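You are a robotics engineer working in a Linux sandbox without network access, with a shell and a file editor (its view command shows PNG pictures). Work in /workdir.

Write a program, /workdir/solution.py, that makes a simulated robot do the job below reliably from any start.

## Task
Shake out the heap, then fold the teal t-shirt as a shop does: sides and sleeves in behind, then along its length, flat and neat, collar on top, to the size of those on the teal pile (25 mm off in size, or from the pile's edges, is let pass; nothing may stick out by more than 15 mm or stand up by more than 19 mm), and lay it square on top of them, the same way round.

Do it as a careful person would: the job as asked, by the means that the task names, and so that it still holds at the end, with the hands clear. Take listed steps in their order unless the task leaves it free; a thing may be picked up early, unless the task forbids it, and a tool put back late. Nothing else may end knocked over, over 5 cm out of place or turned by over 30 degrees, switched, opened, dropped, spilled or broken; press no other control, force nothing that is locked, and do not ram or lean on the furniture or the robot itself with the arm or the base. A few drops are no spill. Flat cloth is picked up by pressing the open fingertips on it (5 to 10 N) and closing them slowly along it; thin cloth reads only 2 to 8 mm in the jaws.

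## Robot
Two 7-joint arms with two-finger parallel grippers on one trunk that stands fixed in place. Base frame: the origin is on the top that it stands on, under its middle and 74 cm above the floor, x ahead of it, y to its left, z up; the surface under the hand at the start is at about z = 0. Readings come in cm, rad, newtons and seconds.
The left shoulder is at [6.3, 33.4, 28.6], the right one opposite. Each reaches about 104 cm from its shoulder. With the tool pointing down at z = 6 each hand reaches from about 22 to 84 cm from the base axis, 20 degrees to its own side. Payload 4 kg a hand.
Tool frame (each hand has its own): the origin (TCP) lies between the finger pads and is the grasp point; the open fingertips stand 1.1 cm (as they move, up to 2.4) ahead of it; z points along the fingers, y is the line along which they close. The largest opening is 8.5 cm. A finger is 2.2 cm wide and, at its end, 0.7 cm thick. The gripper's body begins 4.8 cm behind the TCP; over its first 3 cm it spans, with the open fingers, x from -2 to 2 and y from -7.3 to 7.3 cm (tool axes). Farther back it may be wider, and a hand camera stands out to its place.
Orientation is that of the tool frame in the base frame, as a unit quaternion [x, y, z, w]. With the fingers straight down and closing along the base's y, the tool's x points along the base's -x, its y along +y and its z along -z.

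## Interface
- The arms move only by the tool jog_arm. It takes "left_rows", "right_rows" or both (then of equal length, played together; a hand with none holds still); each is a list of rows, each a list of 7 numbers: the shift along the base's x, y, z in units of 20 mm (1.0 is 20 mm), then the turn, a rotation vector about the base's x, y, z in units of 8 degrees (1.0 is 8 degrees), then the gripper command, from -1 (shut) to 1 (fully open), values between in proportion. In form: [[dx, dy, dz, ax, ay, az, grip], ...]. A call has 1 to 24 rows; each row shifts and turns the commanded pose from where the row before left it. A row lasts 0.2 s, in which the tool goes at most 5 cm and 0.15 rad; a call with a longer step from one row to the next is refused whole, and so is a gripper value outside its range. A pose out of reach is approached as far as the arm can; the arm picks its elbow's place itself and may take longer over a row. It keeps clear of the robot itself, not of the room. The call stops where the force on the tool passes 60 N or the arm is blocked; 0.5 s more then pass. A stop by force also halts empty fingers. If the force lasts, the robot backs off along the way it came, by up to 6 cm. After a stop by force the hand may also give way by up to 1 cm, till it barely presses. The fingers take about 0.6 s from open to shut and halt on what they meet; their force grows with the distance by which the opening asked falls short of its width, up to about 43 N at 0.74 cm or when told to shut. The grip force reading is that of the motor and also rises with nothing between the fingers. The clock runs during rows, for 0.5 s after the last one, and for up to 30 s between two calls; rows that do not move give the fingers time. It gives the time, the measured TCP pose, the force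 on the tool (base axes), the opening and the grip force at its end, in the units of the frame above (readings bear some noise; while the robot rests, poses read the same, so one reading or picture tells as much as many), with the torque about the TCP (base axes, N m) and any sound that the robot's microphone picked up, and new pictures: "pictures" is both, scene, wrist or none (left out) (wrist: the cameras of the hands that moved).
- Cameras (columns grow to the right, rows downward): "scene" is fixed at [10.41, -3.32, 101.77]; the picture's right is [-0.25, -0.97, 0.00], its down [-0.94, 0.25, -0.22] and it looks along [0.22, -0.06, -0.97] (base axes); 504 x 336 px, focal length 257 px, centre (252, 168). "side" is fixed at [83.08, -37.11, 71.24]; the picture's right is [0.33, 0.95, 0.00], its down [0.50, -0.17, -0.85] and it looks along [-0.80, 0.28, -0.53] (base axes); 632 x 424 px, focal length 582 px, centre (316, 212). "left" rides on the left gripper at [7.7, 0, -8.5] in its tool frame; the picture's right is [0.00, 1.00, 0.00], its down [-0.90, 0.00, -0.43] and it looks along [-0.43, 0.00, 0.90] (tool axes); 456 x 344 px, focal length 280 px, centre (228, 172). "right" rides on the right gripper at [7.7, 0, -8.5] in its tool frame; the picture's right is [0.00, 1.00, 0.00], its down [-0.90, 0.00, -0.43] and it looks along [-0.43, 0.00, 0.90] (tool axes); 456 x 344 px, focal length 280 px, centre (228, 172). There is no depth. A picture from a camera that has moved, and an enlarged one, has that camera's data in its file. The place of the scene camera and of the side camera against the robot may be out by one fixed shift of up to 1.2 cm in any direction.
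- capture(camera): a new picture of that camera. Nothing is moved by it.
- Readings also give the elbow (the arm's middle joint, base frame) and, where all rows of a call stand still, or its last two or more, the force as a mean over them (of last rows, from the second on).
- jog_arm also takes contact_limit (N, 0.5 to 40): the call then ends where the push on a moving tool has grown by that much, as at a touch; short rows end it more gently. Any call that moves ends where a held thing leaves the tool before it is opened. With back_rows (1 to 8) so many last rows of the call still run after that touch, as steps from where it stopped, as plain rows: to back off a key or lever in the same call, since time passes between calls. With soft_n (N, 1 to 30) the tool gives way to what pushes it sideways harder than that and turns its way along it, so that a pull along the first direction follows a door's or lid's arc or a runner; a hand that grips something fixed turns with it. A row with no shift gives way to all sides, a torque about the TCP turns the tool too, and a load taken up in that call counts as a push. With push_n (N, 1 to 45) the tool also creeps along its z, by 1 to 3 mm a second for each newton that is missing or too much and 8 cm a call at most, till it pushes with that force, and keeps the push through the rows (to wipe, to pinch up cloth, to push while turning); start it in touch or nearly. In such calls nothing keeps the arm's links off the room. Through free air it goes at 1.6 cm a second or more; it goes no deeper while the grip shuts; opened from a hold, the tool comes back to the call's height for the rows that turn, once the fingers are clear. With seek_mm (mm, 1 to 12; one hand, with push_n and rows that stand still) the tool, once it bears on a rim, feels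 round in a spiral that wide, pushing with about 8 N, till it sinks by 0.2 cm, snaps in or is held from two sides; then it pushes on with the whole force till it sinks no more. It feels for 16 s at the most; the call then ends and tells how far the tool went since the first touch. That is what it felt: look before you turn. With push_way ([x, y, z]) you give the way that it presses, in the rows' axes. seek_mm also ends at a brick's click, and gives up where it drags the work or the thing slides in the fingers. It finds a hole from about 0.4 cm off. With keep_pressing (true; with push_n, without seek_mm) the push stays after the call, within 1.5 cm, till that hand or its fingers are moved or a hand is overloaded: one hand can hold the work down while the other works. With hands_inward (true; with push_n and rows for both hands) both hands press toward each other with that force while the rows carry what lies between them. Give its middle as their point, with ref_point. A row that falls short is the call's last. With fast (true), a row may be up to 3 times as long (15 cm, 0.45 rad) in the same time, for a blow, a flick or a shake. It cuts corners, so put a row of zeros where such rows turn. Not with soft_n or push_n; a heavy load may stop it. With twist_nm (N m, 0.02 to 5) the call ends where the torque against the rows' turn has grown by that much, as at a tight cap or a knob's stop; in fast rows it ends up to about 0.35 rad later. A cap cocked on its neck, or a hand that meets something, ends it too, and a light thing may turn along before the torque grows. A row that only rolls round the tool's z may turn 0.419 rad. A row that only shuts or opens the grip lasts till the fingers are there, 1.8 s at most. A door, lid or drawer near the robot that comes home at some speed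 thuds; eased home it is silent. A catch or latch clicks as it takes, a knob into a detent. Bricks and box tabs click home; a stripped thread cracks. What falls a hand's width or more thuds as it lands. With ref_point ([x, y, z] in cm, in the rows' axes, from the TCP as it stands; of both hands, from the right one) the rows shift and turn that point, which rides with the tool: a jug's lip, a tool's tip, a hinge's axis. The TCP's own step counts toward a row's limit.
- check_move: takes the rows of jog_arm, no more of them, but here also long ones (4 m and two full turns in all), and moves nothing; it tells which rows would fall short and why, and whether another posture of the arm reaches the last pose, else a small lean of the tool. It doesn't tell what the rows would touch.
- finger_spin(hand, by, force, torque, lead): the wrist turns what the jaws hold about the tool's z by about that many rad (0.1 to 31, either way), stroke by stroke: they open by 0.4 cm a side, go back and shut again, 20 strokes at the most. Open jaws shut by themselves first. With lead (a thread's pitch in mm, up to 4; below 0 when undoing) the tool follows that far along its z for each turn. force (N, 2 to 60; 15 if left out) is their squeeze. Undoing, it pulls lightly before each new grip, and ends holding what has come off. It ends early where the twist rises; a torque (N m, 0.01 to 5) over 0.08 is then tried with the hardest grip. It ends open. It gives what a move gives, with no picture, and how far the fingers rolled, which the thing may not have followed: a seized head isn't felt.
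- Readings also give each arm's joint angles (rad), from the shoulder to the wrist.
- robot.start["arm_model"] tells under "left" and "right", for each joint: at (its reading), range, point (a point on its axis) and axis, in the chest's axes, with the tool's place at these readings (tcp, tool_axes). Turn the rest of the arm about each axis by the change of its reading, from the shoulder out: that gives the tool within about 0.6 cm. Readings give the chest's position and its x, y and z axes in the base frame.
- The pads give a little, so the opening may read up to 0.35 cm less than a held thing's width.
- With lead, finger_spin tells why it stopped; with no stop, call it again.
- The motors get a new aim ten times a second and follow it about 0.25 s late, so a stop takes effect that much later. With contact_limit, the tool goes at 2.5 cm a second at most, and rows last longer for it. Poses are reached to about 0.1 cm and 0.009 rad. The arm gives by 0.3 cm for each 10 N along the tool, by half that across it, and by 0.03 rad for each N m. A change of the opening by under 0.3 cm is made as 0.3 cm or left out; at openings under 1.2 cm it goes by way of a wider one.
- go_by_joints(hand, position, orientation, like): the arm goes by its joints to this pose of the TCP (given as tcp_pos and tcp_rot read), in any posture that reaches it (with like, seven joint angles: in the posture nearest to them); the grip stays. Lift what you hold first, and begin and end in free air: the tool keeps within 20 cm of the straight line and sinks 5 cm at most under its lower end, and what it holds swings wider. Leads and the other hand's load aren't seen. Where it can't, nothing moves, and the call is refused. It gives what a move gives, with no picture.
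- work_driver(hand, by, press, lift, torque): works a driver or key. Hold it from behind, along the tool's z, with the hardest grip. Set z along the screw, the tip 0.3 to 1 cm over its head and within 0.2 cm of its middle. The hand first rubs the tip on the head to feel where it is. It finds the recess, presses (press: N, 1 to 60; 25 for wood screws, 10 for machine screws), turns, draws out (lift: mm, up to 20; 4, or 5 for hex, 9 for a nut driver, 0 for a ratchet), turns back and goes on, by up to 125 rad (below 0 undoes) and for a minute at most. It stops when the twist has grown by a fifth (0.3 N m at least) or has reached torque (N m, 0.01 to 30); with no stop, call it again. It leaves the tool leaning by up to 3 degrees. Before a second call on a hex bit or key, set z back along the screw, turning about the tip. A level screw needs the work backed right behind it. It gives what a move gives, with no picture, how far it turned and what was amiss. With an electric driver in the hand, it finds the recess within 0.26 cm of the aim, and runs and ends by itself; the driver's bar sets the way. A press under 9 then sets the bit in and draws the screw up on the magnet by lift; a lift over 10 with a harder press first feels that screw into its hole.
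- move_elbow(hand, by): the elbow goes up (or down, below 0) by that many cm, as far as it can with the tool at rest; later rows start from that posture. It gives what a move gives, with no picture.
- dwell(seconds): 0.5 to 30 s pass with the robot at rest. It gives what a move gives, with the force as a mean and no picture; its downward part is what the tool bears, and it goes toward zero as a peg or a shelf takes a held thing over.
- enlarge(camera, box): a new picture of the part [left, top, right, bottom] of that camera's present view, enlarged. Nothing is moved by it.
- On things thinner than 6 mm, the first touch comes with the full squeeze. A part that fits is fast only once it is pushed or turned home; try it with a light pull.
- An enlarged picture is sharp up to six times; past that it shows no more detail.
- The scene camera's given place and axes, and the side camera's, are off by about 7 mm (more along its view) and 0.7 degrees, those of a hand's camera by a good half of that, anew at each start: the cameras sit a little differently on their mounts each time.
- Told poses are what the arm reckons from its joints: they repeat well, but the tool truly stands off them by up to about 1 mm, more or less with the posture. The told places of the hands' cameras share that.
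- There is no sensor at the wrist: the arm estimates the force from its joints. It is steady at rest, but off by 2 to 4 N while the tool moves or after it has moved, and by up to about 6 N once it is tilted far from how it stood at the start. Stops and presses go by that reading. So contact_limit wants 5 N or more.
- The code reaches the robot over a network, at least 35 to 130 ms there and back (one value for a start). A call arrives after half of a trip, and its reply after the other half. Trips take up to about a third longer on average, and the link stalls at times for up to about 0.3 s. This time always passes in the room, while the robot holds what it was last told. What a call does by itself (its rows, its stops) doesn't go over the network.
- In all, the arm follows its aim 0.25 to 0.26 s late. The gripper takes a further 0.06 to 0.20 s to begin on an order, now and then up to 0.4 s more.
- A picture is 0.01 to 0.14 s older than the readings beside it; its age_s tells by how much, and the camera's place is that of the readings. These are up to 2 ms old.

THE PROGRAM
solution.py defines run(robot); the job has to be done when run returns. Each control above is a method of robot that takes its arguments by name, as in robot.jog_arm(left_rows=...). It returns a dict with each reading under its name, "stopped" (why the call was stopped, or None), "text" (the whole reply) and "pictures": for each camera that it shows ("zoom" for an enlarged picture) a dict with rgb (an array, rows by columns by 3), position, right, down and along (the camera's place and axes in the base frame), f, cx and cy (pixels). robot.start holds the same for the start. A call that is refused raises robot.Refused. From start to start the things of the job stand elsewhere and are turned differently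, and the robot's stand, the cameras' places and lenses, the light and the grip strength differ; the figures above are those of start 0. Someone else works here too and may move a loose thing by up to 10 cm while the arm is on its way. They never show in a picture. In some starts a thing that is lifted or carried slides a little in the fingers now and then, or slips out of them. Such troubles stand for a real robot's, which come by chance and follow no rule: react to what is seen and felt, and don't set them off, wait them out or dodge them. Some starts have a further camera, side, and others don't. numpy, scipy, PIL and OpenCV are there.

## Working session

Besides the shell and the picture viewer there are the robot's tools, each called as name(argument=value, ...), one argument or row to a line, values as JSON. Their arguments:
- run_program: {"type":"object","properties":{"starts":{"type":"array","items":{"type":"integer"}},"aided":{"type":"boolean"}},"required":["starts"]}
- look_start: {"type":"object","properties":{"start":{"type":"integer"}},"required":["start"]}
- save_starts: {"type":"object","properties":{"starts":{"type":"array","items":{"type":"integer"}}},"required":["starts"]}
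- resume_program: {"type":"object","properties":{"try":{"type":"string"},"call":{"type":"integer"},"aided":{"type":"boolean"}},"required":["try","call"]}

Start 0 reads:
t: 0.0
left_tcp_pos: [45.85, 3.22, 38.56]
left_tcp_rot: [0.0, 1.0, 0.0, 0.0]
left_force: [0.0, 0.0, 0.0]
left_moment: [0.0, 0.0, 0.0]
left_width: 8.52
left_grasp_force: 0.0
left_joint angles: [0.597, 0.457, -0.077, 1.016, 0.035, 1.67, 2.478]
left_elbow: [21.6, 22.99, 66.42]
right_tcp_pos: [42.8, -45.82, 37.71]
right_tcp_rot: [0.0, 1.0, 0.0, 0.0]
right_force: [0.0, 0.0, 0.0]
right_moment: [0.0, 0.0, 0.0]
right_width: 8.52
right_grasp_force: 0.1
right_joint angles: [0.506, 0.274, 1.143, 1.459, -0.25, 1.567, -2.519]
right_elbow: [16.92, -27.98, 68.91]
chest position: [-0.01, 0.01, 28.57]
chest axes: [[1.0, -0.0004, 0.0], [0.0004, 1.0, 0.0], [0.0, 0.0, 1.0]]
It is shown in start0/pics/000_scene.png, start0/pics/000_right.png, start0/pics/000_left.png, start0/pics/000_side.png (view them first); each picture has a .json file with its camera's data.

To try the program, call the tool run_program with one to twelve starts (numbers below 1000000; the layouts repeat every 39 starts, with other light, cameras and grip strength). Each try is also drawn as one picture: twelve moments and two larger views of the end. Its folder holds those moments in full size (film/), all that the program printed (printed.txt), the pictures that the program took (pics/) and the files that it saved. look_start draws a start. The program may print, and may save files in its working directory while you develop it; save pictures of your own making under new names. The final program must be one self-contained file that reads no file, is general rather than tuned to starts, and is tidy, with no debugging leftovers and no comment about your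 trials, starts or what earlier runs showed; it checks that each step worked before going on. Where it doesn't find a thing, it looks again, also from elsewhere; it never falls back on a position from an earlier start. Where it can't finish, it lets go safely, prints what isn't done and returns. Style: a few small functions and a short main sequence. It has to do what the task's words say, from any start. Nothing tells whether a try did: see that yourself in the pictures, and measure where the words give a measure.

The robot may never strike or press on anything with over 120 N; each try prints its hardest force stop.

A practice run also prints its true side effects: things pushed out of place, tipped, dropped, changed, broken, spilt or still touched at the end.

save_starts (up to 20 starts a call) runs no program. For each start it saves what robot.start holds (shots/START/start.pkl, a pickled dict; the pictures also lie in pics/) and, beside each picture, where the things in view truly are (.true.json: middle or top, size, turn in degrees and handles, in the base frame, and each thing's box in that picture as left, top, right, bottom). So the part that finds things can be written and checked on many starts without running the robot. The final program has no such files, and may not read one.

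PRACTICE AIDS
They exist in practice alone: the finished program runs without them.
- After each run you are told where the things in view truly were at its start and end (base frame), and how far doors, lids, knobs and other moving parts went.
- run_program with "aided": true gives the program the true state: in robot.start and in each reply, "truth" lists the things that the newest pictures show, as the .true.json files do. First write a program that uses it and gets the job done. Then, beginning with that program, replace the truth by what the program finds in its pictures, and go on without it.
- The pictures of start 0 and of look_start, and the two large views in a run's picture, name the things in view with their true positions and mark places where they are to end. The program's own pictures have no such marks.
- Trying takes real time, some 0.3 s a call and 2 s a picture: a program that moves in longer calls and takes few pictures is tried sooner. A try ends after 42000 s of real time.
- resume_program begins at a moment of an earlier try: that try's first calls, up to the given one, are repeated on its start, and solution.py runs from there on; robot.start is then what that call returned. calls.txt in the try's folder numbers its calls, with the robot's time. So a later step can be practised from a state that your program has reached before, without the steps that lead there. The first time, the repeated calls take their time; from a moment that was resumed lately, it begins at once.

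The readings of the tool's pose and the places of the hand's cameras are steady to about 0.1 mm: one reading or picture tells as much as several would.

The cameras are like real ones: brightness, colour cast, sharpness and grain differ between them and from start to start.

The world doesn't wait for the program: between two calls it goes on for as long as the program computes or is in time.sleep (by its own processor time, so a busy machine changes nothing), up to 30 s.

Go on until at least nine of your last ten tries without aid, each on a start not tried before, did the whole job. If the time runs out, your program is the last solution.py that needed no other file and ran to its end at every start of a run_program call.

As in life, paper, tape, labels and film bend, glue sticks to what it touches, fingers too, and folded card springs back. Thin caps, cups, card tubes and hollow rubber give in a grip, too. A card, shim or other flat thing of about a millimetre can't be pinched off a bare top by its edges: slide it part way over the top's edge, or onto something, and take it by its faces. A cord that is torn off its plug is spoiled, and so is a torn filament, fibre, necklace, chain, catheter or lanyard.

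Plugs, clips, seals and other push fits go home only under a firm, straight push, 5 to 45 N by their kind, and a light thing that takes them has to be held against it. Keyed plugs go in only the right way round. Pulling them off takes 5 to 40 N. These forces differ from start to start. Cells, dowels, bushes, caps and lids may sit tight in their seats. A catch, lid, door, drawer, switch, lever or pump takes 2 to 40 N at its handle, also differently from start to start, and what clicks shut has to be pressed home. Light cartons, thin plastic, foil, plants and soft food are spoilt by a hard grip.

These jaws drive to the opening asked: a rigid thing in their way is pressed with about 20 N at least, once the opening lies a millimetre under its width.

```bash
cd /workdir; ls -laR . | head -60; cat start0/pics/*.json; nproc; free -g; python3 -c "import numpy, scipy, cv2, PIL; print(numpy.__version__, scipy.__version__, cv2.__version__, PIL.__version__)"; pip list 2>/dev/null | head -80
```

```text
.:
total 16
drwxr-xr-x  4 agent agent 4096 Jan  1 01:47 .
drwxr-xr-x 22 root  root  4096 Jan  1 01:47 ..
drwxr-xr-x  2 agent agent 4096 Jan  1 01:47 pics
drwxr-xr-x  3 agent agent 4096 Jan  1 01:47 start0

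./pics:
total 8
drwxr-xr-x 2 agent agent 4096 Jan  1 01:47 .
drwxr-xr-x 4 agent agent 4096 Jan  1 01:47 ..

./start0:
total 12
drwxr-xr-x 3 agent agent 4096 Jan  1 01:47 .
drwxr-xr-x 4 agent agent 4096 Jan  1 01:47 ..
drwxr-xr-x 2 agent agent 4096 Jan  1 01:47 pics

./start0/pics:
total 1076
drwxr-xr-x 2 agent agent   4096 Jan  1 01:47 .
drwxr-xr-x 3 agent agent   4096 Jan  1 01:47 ..
-rw-r--r-- 1 agent agent    193 Jan  1  1970 000_left.json
-rw-r--r-- 1 agent agent 191350 Jan  1  1970 000_left.png
-rw-r--r-- 1 agent agent    192 Jan  1  1970 000_right.json
-rw-r--r-- 1 agent agent 219509 Jan  1  1970 000_right.png
-rw-r--r-- 1 agent agent    195 Jan  1  1970 000_scene.json
-rw-r--r-- 1 agent agent 290598 Jan  1  1970 000_scene.png
-rw-r--r-- 1 agent agent    195 Jan  1  1970 000_side.json
-rw-r--r-- 1 agent agent 370478 Jan  1  1970 000_side.png
{"position": [38.11, 3.23, 46.97], "right": [0.0008, 1.0, -0.0002], "down": [0.9023, -0.0006, 0.4311], "along": [0.4311, -0.0005, -0.9023], "f": 279.6, "cx": 228.0, "cy": 172.0, "age_s": 0.041}{"position": [35.16, -45.8, 46.07], "right": [-0.0002, 1.0, 0.0002], "down": [0.9024, 0.0001, 0.4311], "along": [0.4311, 0.0003, -0.9024], "f": 279.6, "cx": 228.0, "cy": 172.0, "age_s": 0.022}{"position": [10.41, -3.32, 101.77], "right": [-0.2548, -0.967, 0.0], "down": [-0.9428, 0.2484, -0.2225], "along": [0.2151, -0.0567, -0.9749], "f": 257.3, "cx": 252.0, "cy": 168.0, "age_s": 0.09}{"position": [83.08, -37.11, 71.24], "right": [0.3266, 0.9451, 0.0], "down": [0.5013, -0.1733, -0.8477], "along": [-0.8012, 0.2769, -0.5304], "f": 582.5, "cx": 316.0, "cy": 212.0, "age_s": 0.109}2
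               total        used        free      shared  buff/cache   available
Mem:               3           0           3           0           0           3
Swap:              0           0           0
2.3.5 1.16.1 4.12.0 12.3.0
```

View /workdir/start0/pics/000_scene.png

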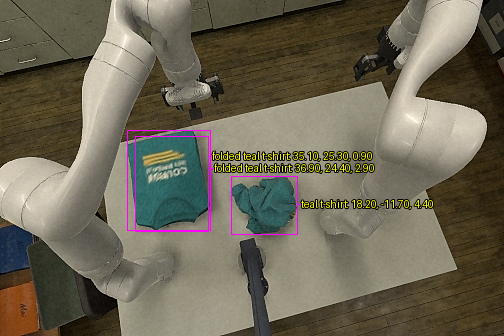

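View /workdir/start0/pics/000_side.png

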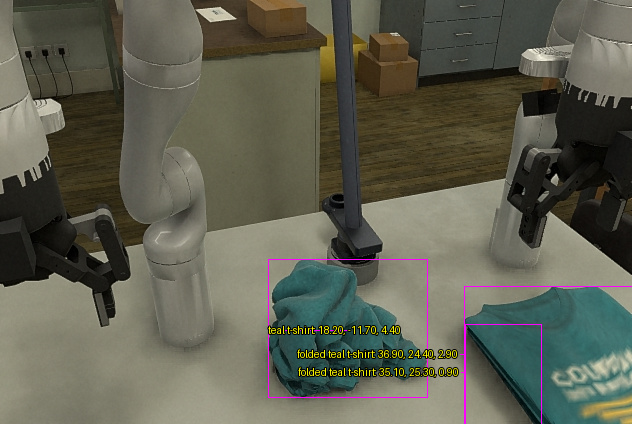

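View /workdir/start0/pics/000_left.png

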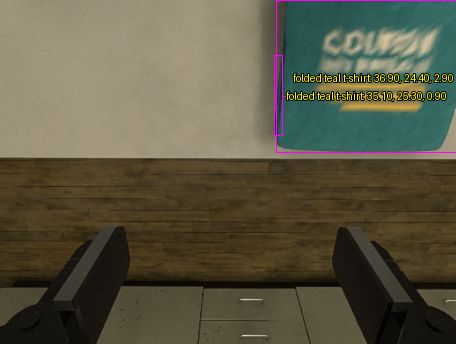

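View /workdir/start0/pics/000_right.png

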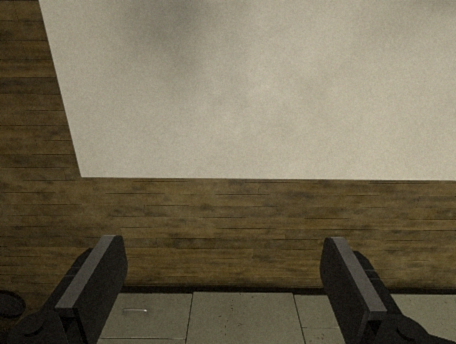

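save_starts(
  starts=[0,1,2,3,4,5,6,7,8,9,10,11,12,13,14,15,16,17,18,19],
)

```text
shots/0: start.pkl, pics/000_scene.true.json, pics/000_right.true.json, pics/000_left.true.json, pics/000_side.true.json
shots/1: start.pkl, pics/000_scene.true.json, pics/000_right.true.json, pics/000_left.true.json, pics/000_side.true.json
shots/2: start.pkl, pics/000_scene.true.json, pics/000_right.true.json, pics/000_left.true.json, pics/000_side.true.json
shots/3: start.pkl, pics/000_scene.true.json, pics/000_right.true.json, pics/000_left.true.json, pics/000_side.true.json
shots/4: start.pkl, pics/000_scene.true.json, pics/000_right.true.json, pics/000_left.true.json, pics/000_side.true.json
shots/5: start.pkl, pics/000_scene.true.json, pics/000_right.true.json, pics/000_left.true.json, pics/000_side.true.json
shots/6: start.pkl, pics/000_scene.true.json, pics/000_right.true.json, pics/000_left.true.json, pics/000_side.true.json
shots/7: start.pkl, pics/000_scene.true.json, pics/000_right.true.json, pics/000_left.true.json, pics/000_side.true.json
shots/8: start.pkl, pics/000_scene.true.json, pics/000_right.true.json, pics/000_left.true.json, pics/000_side.true.json
shots/9: start.pkl, pics/000_scene.true.json, pics/000_right.true.json, pics/000_left.true.json, pics/000_side.true.json
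shots/10: start.pkl, pics/000_scene.true.json, pics/000_right.true.json, pics/000_left.true.json, pics/000_side.true.json
shots/11: start.pkl, pics/000_scene.true.json, pics/000_right.true.json, pics/000_left.true.json, pics/000_side.true.json
shots/12: start.pkl, pics/000_scene.true.json, pics/000_right.true.json, pics/000_left.true.json, pics/000_side.true.json
shots/13: start.pkl, pics/000_scene.true.json, pics/000_right.true.json, pics/000_left.true.json, pics/000_side.true.json
shots/14: start.pkl, pics/000_scene.true.json, pics/000_right.true.json, pics/000_left.true.json, pics/000_side.true.json
shots/15: start.pkl, pics/000_scene.true.json, pics/000_right.true.json, pics/000_left.true.json, pics/000_side.true.json
shots/16: start.pkl, pics/000_scene.true.json, pics/000_right.true.json, pics/000_left.true.json, pics/000_side.true.json
shots/17: start.pkl, pics/000_scene.true.json, pics/000_right.true.json, pics/000_left.true.json, pics/000_side.true.json
shots/18: start.pkl, pics/000_scene.true.json, pics/000_right.true.json, pics/000_left.true.json, pics/000_side.true.json
shots/19: start.pkl, pics/000_scene.true.json, pics/000_right.true.json, pics/000_left.true.json, pics/000_side.true.json
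```

look_start(
  start=1,
)

```text
t: 0.0
left_tcp_pos: [43.41, 15.15, 35.92]
left_tcp_rot: [0.0, 1.0, 0.0, 0.0]
left_force: [0.0, 0.0, 0.0]
left_moment: [0.0, 0.0, 0.0]
left_width: 8.52
left_grasp_force: 0.0
left_joint angles: [0.093, 0.279, -0.48, 1.396, 0.127, 1.497, 2.574]
left_elbow: [17.29, 32.62, 69.1]
right_tcp_pos: [43.07, -16.12, 31.69]
right_tcp_rot: [0.0, 1.0, 0.0, 0.001]
right_force: [0.0, 0.0, 0.0]
right_moment: [0.0, 0.0, 0.0]
right_width: 8.52
right_grasp_force: 0.1
right_joint angles: [-0.127, 0.326, -0.761, 1.529, 0.227, 1.375, 2.491]
right_elbow: [18.88, -35.39, 68.61]
chest position: [0.0, -0.0, 28.56]
chest axes: [[1.0, 0.0, 0.0], [0.0, 1.0, 0.0], [0.0, 0.0, 1.0]]
pictures: runs/002_start1/pics/000_scene.png, runs/002_start1/pics/000_right.png, runs/002_start1/pics/000_left.png, runs/002_start1/pics/000_side.png
```

save_starts(
  starts=[20,21,22,23,24,25,26,27,28,29,30,31,32,33,34,35,36,37,38],
)

```text
shots/20: start.pkl, pics/000_scene.true.json, pics/000_right.true.json, pics/000_left.true.json, pics/000_side.true.json
shots/21: start.pkl, pics/000_scene.true.json, pics/000_right.true.json, pics/000_left.true.json, pics/000_side.true.json
shots/22: start.pkl, pics/000_scene.true.json, pics/000_right.true.json, pics/000_left.true.json, pics/000_side.true.json
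shots/23: start.pkl, pics/000_scene.true.json, pics/000_right.true.json, pics/000_left.true.json, pics/000_side.true.json
shots/24: start.pkl, pics/000_scene.true.json, pics/000_right.true.json, pics/000_left.true.json, pics/000_side.true.json
shots/25: start.pkl, pics/000_scene.true.json, pics/000_right.true.json, pics/000_left.true.json, pics/000_side.true.json
shots/26: start.pkl, pics/000_scene.true.json, pics/000_right.true.json, pics/000_left.true.json, pics/000_side.true.json
shots/27: start.pkl, pics/000_scene.true.json, pics/000_right.true.json, pics/000_left.true.json, pics/000_side.true.json
shots/28: start.pkl, pics/000_scene.true.json, pics/000_right.true.json, pics/000_left.true.json, pics/000_side.true.json
shots/29: start.pkl, pics/000_scene.true.json, pics/000_right.true.json, pics/000_left.true.json, pics/000_side.true.json
shots/30: start.pkl, pics/000_scene.true.json, pics/000_right.true.json, pics/000_left.true.json, pics/000_side.true.json
shots/31: start.pkl, pics/000_scene.true.json, pics/000_right.true.json, pics/000_left.true.json, pics/000_side.true.json
shots/32: start.pkl, pics/000_scene.true.json, pics/000_right.true.json, pics/000_left.true.json, pics/000_side.true.json
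shots/33: start.pkl, pics/000_scene.true.json, pics/000_right.true.json, pics/000_left.true.json, pics/000_side.true.json
shots/34: start.pkl, pics/000_scene.true.json, pics/000_right.true.json, pics/000_left.true.json, pics/000_side.true.json
shots/35: start.pkl, pics/000_scene.true.json, pics/000_right.true.json, pics/000_left.true.json, pics/000_side.true.json
shots/36: start.pkl, pics/000_scene.true.json, pics/000_right.true.json, pics/000_left.true.json, pics/000_side.true.json
shots/37: start.pkl, pics/000_scene.true.json, pics/000_right.true.json, pics/000_left.true.json, pics/000_side.true.json
shots/38: start.pkl, pics/000_scene.true.json, pics/000_right.true.json, pics/000_left.true.json, pics/000_side.true.json
```

```bash
cd /workdir; ls shots/0 shots/0/pics; cat shots/0/pics/*.true.json; python3 -c "
import pickle
d=pickle.load(open('shots/0/start.pkl','rb'))
for k,v in d.items():
    if k!='pictures': print(k,':',v)
    else: print({c:{kk:(vv if kk!='rgb' else vv.shape) for kk,vv in p.items()} for c,p in v.items()})
"
```

```text
shots/0:
pics
start.pkl

shots/0/pics:
000_left.json
000_left.png
000_left.true.json
000_right.json
000_right.png
000_right.true.json
000_scene.json
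000_scene.png
000_scene.true.json
000_side.json
000_side.png
000_side.true.json
{"time_s": 0.0, "things": [{"name": "teal t-shirt", "centre": [18.2, -11.7, 4.4], "corners": [[26.0, -20.1, 0.3], [26.8, 2.0, 0.7], [11.3, -0.4, 0.2], [10.8, -18.2, 6.2]], "top_z": 14.5, "own_corners": [[27.6, -12.3, 0.4], [16.8, -13.4, 0.2], [28.1, -0.2, 1.2], [24.0, -18.6, 0.1]], "lies_open": 0.12, "neck": [7.7, -6.9, 0.4]}, {"name": "folded teal t-shirt", "centre": [36.9, 24.4, 2.9], "size": [28.6, 37.2, 2.0], "yaw": 90.0, "tilt": 0, "foot_top_z": [2.0, 3.9], "box": [276, 0, 456, 152]}, {"name": "folded teal t-shirt", "centre": [35.1, 25.3, 0.9], "size": [28.6, 37.2, 2.0], "yaw": 87.0, "tilt": 0, "foot_top_z": [-0.4, 2.2], "box": [274, 55, 282, 135]}]}{"time_s": 0.0, "things": [{"name": "teal t-shirt", "centre": [18.2, -11.7, 4.4], "corners": [[26.0, -20.1, 0.3], [26.8, 2.0, 0.7], [11.3, -0.4, 0.2], [10.8, -18.2, 6.2]], "top_z": 14.5, "own_corners": [[27.6, -12.3, 0.4], [16.8, -13.4, 0.2], [28.1, -0.2, 1.2], [24.0, -18.6, 0.1]], "lies_open": 0.12, "neck": [7.7, -6.9, 0.4]}, {"name": "folded teal t-shirt", "centre": [36.9, 24.4, 2.9], "size": [28.6, 37.2, 2.0], "yaw": 90.0, "tilt": 0, "foot_top_z": [2.0, 3.9]}, {"name": "folded teal t-shirt", "centre": [35.1, 25.3, 0.9], "size": [28.6, 37.2, 2.0], "yaw": 87.0, "tilt": 0, "foot_top_z": [-0.4, 2.2]}]}{"time_s": 0.0, "things": [{"name": "teal t-shirt", "centre": [18.2, -11.7, 4.4], "corners": [[26.0, -20.1, 0.3], [26.8, 2.0, 0.7], [11.3, -0.4, 0.2], [10.8, -18.2, 6.2]], "top_z": 14.5, "own_corners": [[27.6, -12.3, 0.4], [16.8, -13.4, 0.2], [28.1, -0.2, 1.2], [24.0, -18.6, 0.1]], "lies_open": 0.12, "neck": [7.7, -6.9, 0.4], "box": [231, 176, 297, 234]}, {"name": "folded teal t-shirt", "centre": [36.9, 24.4, 2.9], "size": [28.6, 37.2, 2.0], "yaw":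 90.0, "tilt": 0, "foot_top_z": [2.0, 3.9], "box": [127, 130, 210, 230]}, {"name": "folded teal t-shirt", "centre": [35.1, 25.3, 0.9], "size": [28.6, 37.2, 2.0], "yaw": 87.0, "tilt": 0, "foot_top_z": [-0.4, 2.2], "box": [135, 136, 208, 231]}]}{"time_s": 0.0, "things": [{"name": "teal t-shirt", "centre": [18.2, -11.7, 4.4], "corners": [[26.0, -20.1, 0.3], [26.8, 2.0, 0.7], [11.3, -0.4, 0.2], [10.8, -18.2, 6.2]], "top_z": 14.5, "own_corners": [[27.6, -12.3, 0.4], [16.8, -13.4, 0.2], [28.1, -0.2, 1.2], [24.0, -18.6, 0.1]], "lies_open": 0.12, "neck": [7.7, -6.9, 0.4], "box": [268, 259, 427, 397]}, {"name": "folded teal t-shirt", "centre": [36.9, 24.4, 2.9], "size": [28.6, 37.2, 2.0], "yaw": 90.0, "tilt": 0, "foot_top_z": [2.0, 3.9], "box": [464, 286, 632, 424]}, {"name": "folded teal t-shirt", "centre": [35.1, 25.3, 0.9], "size": [28.6, 37.2, 2.0], "yaw": 87.0, "tilt": 0, "foot_top_z": [-0.4, 2.2], "box": [465, 324, 541, 424]}]}stopped : None
text : t: 0.0
left_tcp_pos: [45.85, 3.22, 38.56]
left_tcp_rot: [0.0, 1.0, 0.0, 0.0]
left_force: [0.0, 0.0, 0.0]
left_moment: [0.0, 0.0, 0.0]
left_width: 8.52
left_grasp_force: 0.0
left_joint angles: [0.597, 0.457, -0.077, 1.016, 0.035, 1.67, 2.478]
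left_elbow: [21.6, 22.99, 66.42]
right_tcp_pos: [42.8, -45.82, 37.71]
right_tcp_rot: [0.0, 1.0, 0.0, 0.0]
right_force: [0.0, 0.0, 0.0]
right_moment: [0.0, 0.0, 0.0]
right_width: 8.52
right_grasp_force: 0.1
right_joint angles: [0.506, 0.274, 1.143, 1.459, -0.25, 1.567, -2.519]
right_elbow: [16.92, -27.98, 68.91]
chest position: [-0.01, 0.01, 28.57]
chest axes: [[1.0, -0.0004, 0.0], [0.0004, 1.0, 0.0], [0.0, 0.0, 1.0]]
t : 0.0
left_tcp_pos : [45.85, 3.22, 38.56]
left_tcp_rot : [0.0, 1.0, 0.0, 0.0]
left_force : [0.0, 0.0, 0.0]
left_moment : [0.0, 0.0, 0.0]
left_width : 8.52
left_grasp_force : 0.0
left_joint angles : [0.597, 0.457, -0.077, 1.016, 0.035, 1.67, 2.478]
left_elbow : [21.6, 22.99, 66.42]
right_tcp_pos : [42.8, -45.82, 37.71]
right_tcp_rot : [0.0, 1.0, 0.0, 0.0]
right_force : [0.0, 0.0, 0.0]
right_moment : [0.0, 0.0, 0.0]
right_width : 8.52
right_grasp_force : 0.1
right_joint angles : [0.506, 0.274, 1.143, 1.459, -0.25, 1.567, -2.519]
right_elbow : [16.92, -27.98, 68.91]
chest position : [-0.01, 0.01, 28.57]
chest axes : [[1.0, -0.0004, 0.0], [0.0004, 1.0, 0.0], [0.0, 0.0, 1.0]]
{'scene': {'position': array([ 10.41,  -3.32, 101.77]), 'right': array([-0.2548, -0.967 ,  0.    ]), 'down': array([-0.9428,  0.2484, -0.2225]), 'along': array([ 0.2151, -0.0567, -0.9749]), 'f': 257.3, 'cx': 252.0, 'cy': 168.0, 'age_s': 0.09, 'rgb': (336, 504, 3)}, 'right': {'position': array([ 35.16, -45.8 ,  46.07]), 'right': array([-2.e-04,  1.e+00,  2.e-04]), 'down': array([9.024e-01, 1.000e-04, 4.311e-01]), 'along': array([ 4.311e-01,  3.000e-04, -9.024e-01]), 'f': 279.6, 'cx': 228.0, 'cy': 172.0, 'age_s': 0.022, 'rgb': (344, 456, 3)}, 'left': {'position': array([38.11,  3.23, 46.97]), 'right': array([ 8.e-04,  1.e+00, -2.e-04]), 'down': array([ 9.023e-01, -6.000e-04,  4.311e-01]), 'along':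 array([ 4.311e-01, -5.000e-04, -9.023e-01]), 'f': 279.6, 'cx': 228.0, 'cy': 172.0, 'age_s': 0.041, 'rgb': (344, 456, 3)}, 'side': {'position': array([ 83.08, -37.11,  71.24]), 'right': array([0.3266, 0.9451, 0.    ]), 'down': array([ 0.5013, -0.1733, -0.8477]), 'along': array([-0.8012,  0.2769, -0.5304]), 'f': 582.5, 'cx': 316.0, 'cy': 212.0, 'age_s': 0.109, 'rgb': (424, 632, 3)}}
arm_model : {'left': {'at': [0.59743, 0.45693, -0.07714, 1.01543, 0.03421, 1.66976, 2.47872], 'range': [[-3.05433, 3.05433], [-2.19911, 2.19911], [-3.05433, 3.05433], [0.03491, 2.53073], [-3.05433, 3.05433], [-2.04204, 2.04204], [-3.05433, 3.05433]], 'point': [[6.0, 33.0, -12.83], [6.3, 33.44, 0.0], [14.34, 28.75, 18.88], [21.62, 23.03, 37.78], [37.56, 9.75, 39.88], [45.86, 3.25, 40.93], [45.86, 3.23, 24.18]], 'axis': [[0.0, 0.0, -1.0], [0.5626, 0.8267, 0.0], [0.3648, -0.2482, 0.8974], [0.6181, 0.7854, -0.034], [0.7841, -0.6127, 0.0993], [0.6157, 0.788, 0.0001], [0.0005, -0.0003, -1.0]], 'slides': [False, False, False, False, False, False, False], 'tcp': [45.86, 3.23, 9.98], 'tool_axes': [[-1.0, 0.0004, -0.0005], [0.0004, 1.0, -0.0003], [0.0005, -0.0003, -1.0]]}, 'right': {'at': [0.50684, 0.27419, 1.14319, 1.45857, -0.24906, 1.56678, -2.51868], 'range': [[-3.05433, 3.05433], [-2.19911, 2.19911], [-3.05433, 3.05433], [0.03491, 2.53073], [-3.05433, 3.05433], [-2.04204, 2.04204], [-3.05433, 3.05433]], 'point': [[6.0, -33.0, -12.83], [6.26, -33.47, 0.0], [11.55, -31.26, 20.26], [16.89, -27.99, 40.35], [34.18, -39.65, 40.12], [42.8, -45.81, 40.08], [42.81, -45.8, 23.33]], 'axis': [[0.0, 0.0, 1.0], [-0.4854, 0.8743, 0.0], [-0.2367, -0.1314, -0.9626], [0.5646, 0.7878, -0.2464], [-0.8123, 0.5833, 0.0038], [0.5833, 0.8123, 0.0002], [-0.0003, 0.0, 1.0]], 'slides': [False, False, False, False, False, False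, False], 'tcp': [42.81, -45.8, 9.13], 'tool_axes': [[-1.0, -0.0001, -0.0003], [-0.0001, 1.0, 0.0], [0.0003, 0.0, -1.0]]}}
```

```bash
cd /workdir; mkdir -p tools view; cat > tools/sheet.py <<'E'
import pickle, numpy as np, cv2, json
for part in range(4):
    ims=[]
    for s in range(part*12,min(39,part*12+12)):
        d=pickle.load(open(f'shots/{s}/start.pkl','rb'))
        im=d['pictures']['scene']['rgb'].copy()
        im=cv2.resize(im,(504,336))
        cv2.putText(im,str(s),(5,20),0,0.7,(255,255,0),2)
        ims.append(im)
    while len(ims)%3: ims.append(ims[0]*0)
    g=np.vstack([np.hstack(ims[i:i+3]) for i in range(0,len(ims),3)])
    cv2.imwrite(f'view/sheet{part}.png',g[...,::-1])
for s in range(39):
    d=pickle.load(open(f'shots/{s}/start.pkl','rb'))
    t=json.load(open(f'shots/{s}/pics/000_scene.true.json'))
    p=d['pictures']['scene']
    print(s,list(d['pictures']),p['position'],p['along'],p['f'],p['rgb'].shape,d['arm_model']['left']['point'][0],d['arm_model']['right']['point'][0],d['chest position'])
    for th in t['things']:
        print('    ',th['name'],th['centre'],th.get('size'),th.get('yaw'),th.get('top_z'))
E
python3 tools/sheet.py
```

```text
0 ['scene', 'right', 'left', 'side'] [ 10.41  -3.32 101.77] [ 0.2151 -0.0567 -0.9749] 257.3 (336, 504, 3) [6.0, 33.0, -12.83] [6.0, -33.0, -12.83] [-0.01, 0.01, 28.57]
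     teal t-shirt [18.2, -11.7, 4.4] None None 14.5
     folded teal t-shirt [36.9, 24.4, 2.9] [28.6, 37.2, 2.0] 90.0 None
     folded teal t-shirt [35.1, 25.3, 0.9] [28.6, 37.2, 2.0] 87.0 None
1 ['scene', 'right', 'left', 'side'] [16.52  9.92 91.81] [ 0.1037 -0.2692 -0.9575] 461.6 (336, 504, 3) [6.0, 33.0, -12.83] [6.0, -33.0, -12.83] [0.0, -0.0, 28.56]
     teal t-shirt [26.4, -3.8, 4.4] None None 14.5
     folded teal t-shirt [50.3, 30.3, 2.9] [28.6, 37.2, 2.0] 89.0 None
     folded teal t-shirt [48.6, 31.2, 0.9] [28.6, 37.2, 2.0] 86.0 None
2 ['scene', 'right', 'left', 'side'] [ 6.21  6.14 92.08] [ 0.3069  0.0601 -0.9499] 331.3 (336, 504, 3) [6.0, 33.0, -12.83] [6.0, -33.0, -12.83] [0.01, -0.02, 28.6]
     teal t-shirt [21.3, 5.7, 4.4] None None 14.5
     folded teal t-shirt [46.4, 39.9, 2.9] [28.6, 37.2, 2.0] 94.0 None
     folded teal t-shirt [44.7, 40.2, 0.9] [28.6, 37.2, 2.0] 91.0 None
3 ['scene', 'right', 'left', 'side'] [13.57 11.95 95.67] [ 0.1951 -0.0198 -0.9806] 461.6 (336, 504, 3) [6.0, 33.0, -12.83] [6.0, -33.0, -12.83] [0.0, 0.0, 28.61]
     teal t-shirt [27.3, 5.2, 4.4] None None 14.4
     folded teal t-shirt [48.7, 39.5, 2.9] [28.6, 37.2, 2.0] 86.0 None
     folded teal t-shirt [47.1, 40.9, 0.9] [28.6, 37.2, 2.0] 83.0 None
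4 ['scene', 'right', 'left', 'side'] [26.11  4.45 95.82] [-0.0311 -0.1949 -0.9803] 461.6 (336, 504, 3) [6.0, 33.0, -12.83] [6.0, -33.0, -12.83] [0.0, 0.02, 28.56]
     teal t-shirt [29.0, -6.5, 4.4] None None 14.5
     folded teal t-shirt [46.4, 29.7, 2.9] [28.6, 37.2, 2.0] 90.0 None
     folded teal t-shirt [44.7, 30.4, 0.9] [28.6, 37.2, 2.0] 88.0 None
5 ['scene', 'right', 'left', 'side'] [ 12.19 -10.45  92.7 ] [ 0.3364  0.2574 -0.9058] 357.2 (336, 504, 3) [6.0, 33.0, -12.83] [6.0, -33.0, -12.83] [0.0, 0.01, 28.57]
     teal t-shirt [35.9, 4.1, 4.4] None None 14.5
     folded teal t-shirt [48.3, 39.8, 2.9] [28.6, 37.2, 2.0] 94.0 None
     folded teal t-shirt [46.7, 40.1, 0.9] [28.6, 37.2, 2.0] 91.0 None
6 ['scene', 'right', 'left', 'side'] [ 2.91 15.69 95.3 ] [ 0.3361 -0.2026 -0.9198] 461.6 (336, 504, 3) [6.0, 33.0, -12.83] [6.0, -33.0, -12.83] [-0.01, -0.01, 28.58]
     teal t-shirt [25.0, 5.4, 4.4] None None 14.5
     folded teal t-shirt [52.2, 39.5, 2.9] [28.6, 37.2, 2.0] 91.0 None
     folded teal t-shirt [50.4, 40.1, 0.9] [28.6, 37.2, 2.0] 89.0 None
7 ['scene', 'right', 'left', 'side'] [ 7.98 13.79 92.76] [ 0.2889 -0.1256 -0.9491] 390.2 (336, 504, 3) [6.0, 33.0, -12.83] [6.0, -33.0, -12.83] [0.0, 0.01, 28.56]
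     teal t-shirt [21.0, -4.1, 4.4] None None 14.5
     folded teal t-shirt [44.4, 30.3, 2.9] [28.6, 37.2, 2.0] 96.0 None
     folded teal t-shirt [42.8, 30.3, 0.9] [28.6, 37.2, 2.0] 93.0 None
8 ['scene', 'right', 'left', 'side'] [ 54.97 -13.79  86.45] [-0.1645 -0.0318 -0.9859] 461.6 (336, 504, 3) [6.0, 33.0, -12.83] [6.0, -33.0, -12.83] [-0.02, 0.02, 28.59]
     teal t-shirt [57.8, -12.2, 4.4] None None 14.4
9 ['scene', 'right', 'left', 'side'] [ 0.27 -8.46 91.67] [ 0.3571 -0.011  -0.934 ] 368.0 (336, 504, 3) [6.0, 33.0, -12.83] [6.0, -33.0, -12.83] [0.0, -0.0, 28.58]
     teal t-shirt [24.8, -9.6, 4.4] None None 14.5
     folded teal t-shirt [44.9, 25.1, 2.9] [28.6, 37.2, 2.0] 96.0 None
     folded teal t-shirt [43.2, 25.1, 0.9] [28.6, 37.2, 2.0] 93.0 None
10 ['scene', 'right', 'left', 'side'] [ 16.81 -29.63 103.82] [ 0.0792  0.2989 -0.951 ] 461.6 (336, 504, 3) [6.0, 33.0, -12.83] [6.0, -33.0, -12.83] [0.01, -0.0, 28.57]
     teal t-shirt [23.7, -15.8, 4.4] None None 14.5
     folded teal t-shirt [41.9, 19.5, 2.9] [28.6, 37.2, 2.0] 92.0 None
     folded teal t-shirt [40.1, 20.1, 0.9] [28.6, 37.2, 2.0] 89.0 None
11 ['scene', 'right', 'left', 'side'] [ 65.81 -31.76  88.52] [-0.308   0.102  -0.9459] 461.6 (336, 504, 3) [6.0, 33.0, -12.83] [6.0, -33.0, -12.83] [-0.01, -0.0, 28.59]
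     teal t-shirt [57.7, -27.2, 4.4] None None 14.4
     folded teal t-shirt [50.7, 22.2, 2.9] [28.6, 37.2, 2.0] 96.0 None
12 ['scene', 'right', 'left', 'side'] [ 12.58 -24.54  89.85] [ 0.0679  0.4142 -0.9076] 461.6 (336, 504, 3) [6.0, 33.0, -12.83] [6.0, -33.0, -12.83] [-0.02, -0.02, 28.57]
     teal t-shirt [25.8, -6.4, 4.4] None None 14.5
     folded teal t-shirt [40.0, 30.3, 2.9] [28.6, 37.2, 2.0] 93.0 None
     folded teal t-shirt [38.3, 30.8, 0.9] [28.6, 37.2, 2.0] 90.0 None
13 ['scene', 'right', 'left', 'side'] [ 48.33 -24.58  93.01] [-0.0992  0.0277 -0.9947] 461.6 (336, 504, 3) [6.0, 33.0, -12.83] [6.0, -33.0, -12.83] [0.01, -0.01, 28.59]
     teal t-shirt [53.2, -28.8, 4.4] None None 14.4
     folded teal t-shirt [49.8, 22.4, 2.9] [28.6, 37.2, 2.0] 97.0 None
     folded teal t-shirt [48.1, 22.3, 0.9] [28.6, 37.2, 2.0] 94.0 None
14 ['scene', 'right', 'left', 'side'] [ 64.34 -29.73  89.01] [-0.3321  0.1005 -0.9379] 461.6 (336, 504, 3) [6.0, 33.0, -12.83] [6.0, -33.0, -12.83] [0.0, 0.0, 28.57]
     teal t-shirt [53.2, -28.9, 4.4] None None 14.4
     folded teal t-shirt [48.7, 23.4, 2.9] [28.6, 37.2, 2.0] 91.0 None
15 ['scene', 'right', 'left', 'side'] [ 15.11 -14.18  87.64] [ 0.0544  0.4025 -0.9138] 461.6 (336, 504, 3) [6.0, 33.0, -12.83] [6.0, -33.0, -12.83] [0.01, 0.0, 28.6]
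     teal t-shirt [26.1, 0.1, 4.4] None None 14.5
     folded teal t-shirt [47.2, 34.5, 2.9] [28.6, 37.2, 2.0] 91.0 None
     folded teal t-shirt [45.4, 35.1, 0.9] [28.6, 37.2, 2.0] 89.0 None
16 ['scene', 'right', 'left', 'side'] [ 1.23  0.6  91.69] [ 0.3572 -0.0014 -0.934 ] 461.6 (336, 504, 3) [6.0, 33.0, -12.83] [6.0, -33.0, -12.83] [0.0, 0.0, 28.59]
     teal t-shirt [31.6, -6.3, 4.4] None None 14.5
     folded teal t-shirt [52.2, 29.5, 2.9] [28.6, 37.2, 2.0] 91.0 None
     folded teal t-shirt [50.4, 30.1, 0.9] [28.6, 37.2, 2.0] 89.0 None
17 ['scene', 'right', 'left', 'side'] [18.23  0.97 94.99] [ 0.1499 -0.1174 -0.9817] 378.2 (336, 504, 3) [6.0, 33.0, -12.83] [6.0, -33.0, -12.83] [0.01, 0.01, 28.6]
     teal t-shirt [30.1, -5.1, 4.4] None None 14.4
     folded teal t-shirt [49.2, 29.3, 2.9] [28.6, 37.2, 2.0] 84.0 None
     folded teal t-shirt [47.7, 30.7, 0.9] [28.6, 37.2, 2.0] 81.0 None
18 ['scene', 'right', 'left', 'side'] [47.51 -6.63 96.12] [-0.2616 -0.1685 -0.9504] 461.6 (336, 504, 3) [6.0, 33.0, -12.83] [6.0, -33.0, -12.83] [-0.01, -0.03, 28.57]
     teal t-shirt [27.8, -16.2, 4.4] None None 14.4
     folded teal t-shirt [48.9, 20.0, 2.9] [28.6, 37.2, 2.0] 90.0 None
     folded teal t-shirt [47.2, 20.8, 0.9] [28.6, 37.2, 2.0] 87.0 None
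19 ['scene', 'right', 'left', 'side'] [ 4.94 31.51 96.95] [ 0.2981 -0.2228 -0.9282] 446.7 (336, 504, 3) [6.0, 33.0, -12.83] [6.0, -33.0, -12.83] [-0.0, 0.02, 28.6]
     teal t-shirt [17.0, 4.4, 4.4] None None 14.5
     folded teal t-shirt [41.4, 40.4, 2.9] [28.6, 37.2, 2.0] 93.0 None
     folded teal t-shirt [39.7, 40.7, 0.9] [28.6, 37.2, 2.0] 91.0 None
20 ['scene', 'right', 'left', 'side'] [ -9.21 -14.82 124.75] [ 0.3182  0.0492 -0.9468] 461.6 (336, 504, 3) [6.0, 33.0, -12.83] [6.0, -33.0, -12.83] [-0.01, 0.01, 28.58]
     teal t-shirt [21.6, -11.3, 4.4] None None 14.4
     folded teal t-shirt [46.5, 25.2, 2.9] [28.6, 37.2, 2.0] 91.0 None
     folded teal t-shirt [44.7, 25.8, 0.9] [28.6, 37.2, 2.0] 89.0 None
21 ['scene', 'right', 'left', 'side'] [  7.06 -22.26 100.39] [ 0.2414  0.0257 -0.9701] 405.8 (336, 504, 3) [6.0, 33.0, -12.83] [6.0, -33.0, -12.83] [0.01, 0.0, 28.57]
     teal t-shirt [22.0, -16.5, 4.4] None None 14.5
     folded teal t-shirt [39.0, 20.0, 2.9] [28.6, 37.2, 2.0] 86.0 None
22 ['scene', 'right', 'left', 'side'] [-17.16 -37.1  131.15] [ 0.4175  0.1386 -0.898 ] 461.6 (336, 504, 3) [6.0, 33.0, -12.83] [6.0, -33.0, -12.83] [0.01, 0.0, 28.59]
     teal t-shirt [23.0, -16.1, 4.4] None None 14.5
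     folded teal t-shirt [40.2, 19.7, 2.9] [28.6, 37.2, 2.0] 90.0 None
23 ['scene', 'right', 'left', 'side'] [  2.99 -17.62  92.86] [ 0.3618  0.2326 -0.9028] 461.6 (336, 504, 3) [6.0, 33.0, -12.83] [6.0, -33.0, -12.83] [-0.01, 0.0, 28.58]
     teal t-shirt [34.7, -15.7, 4.4] None None 14.4
     folded teal t-shirt [50.3, 20.2, 2.9] [28.6, 37.2, 2.0] 92.0 None
     folded teal t-shirt [48.5, 20.8, 0.9] [28.6, 37.2, 2.0] 89.0 None
24 ['scene', 'right', 'left', 'side'] [-0.69  0.64 91.27] [ 0.3533 -0.0569 -0.9338] 411.2 (336, 504, 3) [6.0, 33.0, -12.83] [6.0, -33.0, -12.83] [-0.01, 0.01, 28.59]
     teal t-shirt [26.8, -11.7, 4.4] None None 14.5
     folded teal t-shirt [44.6, 23.8, 2.9] [28.6, 37.2, 2.0] 87.0 None
     folded teal t-shirt [43.0, 25.1, 0.9] [28.6, 37.2, 2.0] 84.0 None
25 ['scene', 'right', 'left', 'side'] [ 16.71 -11.51  89.92] [ 0.3203  0.0869 -0.9433] 461.6 (336, 504, 3) [6.0, 33.0, -12.83] [6.0, -33.0, -12.83] [0.0, -0.0, 28.59]
     teal t-shirt [48.2, -13.9, 4.4] None None 14.4
26 ['scene', 'right', 'left', 'side'] [-2.43 13.24 88.56] [ 0.3873  0.0201 -0.9217] 461.6 (336, 504, 3) [6.0, 33.0, -12.83] [6.0, -33.0, -12.83] [0.0, 0.01, 28.57]
     teal t-shirt [26.1, 4.7, 4.4] None None 14.5
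     folded teal t-shirt [50.7, 39.2, 2.9] [28.6, 37.2, 2.0] 89.0 None
     folded teal t-shirt [48.9, 40.1, 0.9] [28.6, 37.2, 2.0] 87.0 None
27 ['scene', 'right', 'left', 'side'] [-20.26 -31.01 128.35] [ 0.4379  0.1074 -0.8926] 461.6 (336, 504, 3) [6.0, 33.0, -12.83] [6.0, -33.0, -12.83] [-0.0, 0.01, 28.57]
     teal t-shirt [19.4, -16.4, 4.4] None None 14.5
     folded teal t-shirt [40.9, 19.7, 2.9] [28.6, 37.2, 2.0] 93.0 None
     folded teal t-shirt [39.3, 20.1, 0.9] [28.6, 37.2, 2.0] 90.0 None
28 ['scene', 'right', 'left', 'side'] [-2.43 -6.53 91.05] [ 0.3828 -0.0361 -0.9231] 385.5 (336, 504, 3) [6.0, 33.0, -12.83] [6.0, -33.0, -12.83] [-0.0, 0.01, 28.58]
     teal t-shirt [24.2, -10.3, 4.4] None None 14.5
     folded teal t-shirt [47.2, 24.5, 2.9] [28.6, 37.2, 2.0] 91.0 None
     folded teal t-shirt [45.4, 25.1, 0.9] [28.6, 37.2, 2.0] 89.0 None
29 ['scene', 'right', 'left', 'side'] [ 2.06 -7.58 91.98] [ 0.3064  0.0027 -0.9519] 431.5 (336, 504, 3) [6.0, 33.0, -12.83] [6.0, -33.0, -12.83] [-0.01, -0.01, 28.61]
     teal t-shirt [28.7, -11.4, 4.4] None None 14.5
     folded teal t-shirt [45.2, 25.0, 2.9] [28.6, 37.2, 2.0] 95.0 None
     folded teal t-shirt [43.6, 25.2, 0.9] [28.6, 37.2, 2.0] 92.0 None
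30 ['scene', 'right', 'left', 'side'] [10.79  0.51 90.92] [ 0.2641  0.0069 -0.9645] 383.4 (336, 504, 3) [6.0, 33.0, -12.83] [6.0, -33.0, -12.83] [-0.01, -0.01, 28.59]
     teal t-shirt [28.5, -6.2, 4.4] None None 14.5
     folded teal t-shirt [48.3, 29.9, 2.9] [28.6, 37.2, 2.0] 81.0 None
     folded teal t-shirt [46.9, 31.1, 0.9] [28.6, 37.2, 2.0] 79.0 None
31 ['scene', 'right', 'left', 'side'] [10.67 -3.11 97.32] [ 0.1478  0.0199 -0.9888] 289.7 (336, 504, 3) [6.0, 33.0, -12.83] [6.0, -33.0, -12.83] [-0.01, -0.01, 28.57]
     teal t-shirt [17.0, -10.0, 4.4] None None 14.5
     folded teal t-shirt [41.3, 25.3, 2.9] [28.6, 37.2, 2.0] 92.0 None
     folded teal t-shirt [39.5, 25.9, 0.9] [28.6, 37.2, 2.0] 89.0 None
32 ['scene', 'right', 'left', 'side'] [ 10.43 -14.46  94.38] [ 0.2677  0.1638 -0.9495] 435.5 (336, 504, 3) [6.0, 33.0, -12.83] [6.0, -33.0, -12.83] [-0.01, -0.01, 28.59]
     teal t-shirt [21.8, -6.3, 4.4] None None 14.5
     folded teal t-shirt [47.2, 29.5, 2.9] [28.6, 37.2, 2.0] 91.0 None
     folded teal t-shirt [45.4, 30.1, 0.9] [28.6, 37.2, 2.0] 89.0 None
33 ['scene', 'right', 'left', 'side'] [  4.44 -15.25  96.48] [ 0.2936  0.1173 -0.9487] 390.4 (336, 504, 3) [6.0, 33.0, -12.83] [6.0, -33.0, -12.83] [0.0, 0.01, 28.59]
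     teal t-shirt [19.6, -5.0, 4.4] None None 14.5
     folded teal t-shirt [40.5, 29.3, 2.9] [28.6, 37.2, 2.0] 89.0 None
     folded teal t-shirt [38.8, 30.3, 0.9] [28.6, 37.2, 2.0] 86.0 None
34 ['scene', 'right', 'left', 'side'] [ -8.42 -37.54 126.75] [ 0.4105  0.179  -0.8941] 461.6 (336, 504, 3) [6.0, 33.0, -12.83] [6.0, -33.0, -12.83] [0.02, -0.0, 28.6]
     teal t-shirt [29.7, -15.2, 4.4] None None 14.5
     folded teal t-shirt [48.9, 19.9, 2.9] [28.6, 37.2, 2.0] 88.0 None
     folded teal t-shirt [47.2, 21.0, 0.9] [28.6, 37.2, 2.0] 85.0 None
35 ['scene', 'right', 'left', 'side'] [ 10.77 -23.71 100.34] [ 0.2817  0.116  -0.9525] 461.6 (336, 504, 3) [6.0, 33.0, -12.83] [6.0, -33.0, -12.83] [0.02, -0.02, 28.59]
     teal t-shirt [27.8, -11.1, 4.4] None None 14.5
     folded teal t-shirt [47.2, 24.5, 2.9] [28.6, 37.2, 2.0] 91.0 None
     folded teal t-shirt [45.4, 25.1, 0.9] [28.6, 37.2, 2.0] 89.0 None
36 ['scene', 'right', 'left', 'side'] [ 0.92 -8.76 90.74] [ 0.3674 -0.0316 -0.9295] 461.6 (336, 504, 3) [6.0, 33.0, -12.83] [6.0, -33.0, -12.83] [0.0, -0.01, 28.56]
     teal t-shirt [29.3, -16.4, 4.4] None None 14.5
     folded teal t-shirt [52.2, 19.8, 2.9] [28.6, 37.2, 2.0] 92.0 None
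     folded teal t-shirt [50.4, 20.3, 0.9] [28.6, 37.2, 2.0] 90.0 None
37 ['scene', 'right', 'left', 'side'] [ 2.63 -1.45 93.67] [ 0.2467 -0.0255 -0.9688] 364.9 (336, 504, 3) [6.0, 33.0, -12.83] [6.0, -33.0, -12.83] [0.0, -0.01, 28.59]
     teal t-shirt [22.5, -5.5, 4.4] None None 14.4
     folded teal t-shirt [42.2, 29.5, 2.9] [28.6, 37.2, 2.0] 91.0 None
     folded teal t-shirt [40.4, 30.1, 0.9] [28.6, 37.2, 2.0] 89.0 None
38 ['scene', 'right', 'left', 'side'] [ -9.6  -13.5  126.89] [ 0.3362 -0.0408 -0.9409] 461.6 (336, 504, 3) [6.0, 33.0, -12.83] [6.0, -33.0, -12.83] [-0.01, 0.0, 28.58]
     teal t-shirt [32.4, -15.5, 4.4] None None 14.5
     folded teal t-shirt [49.1, 19.2, 2.9] [28.6, 37.2, 2.0] 84.0 None
     folded teal t-shirt [47.6, 20.5, 0.9] [28.6, 37.2, 2.0] 81.0 None
```

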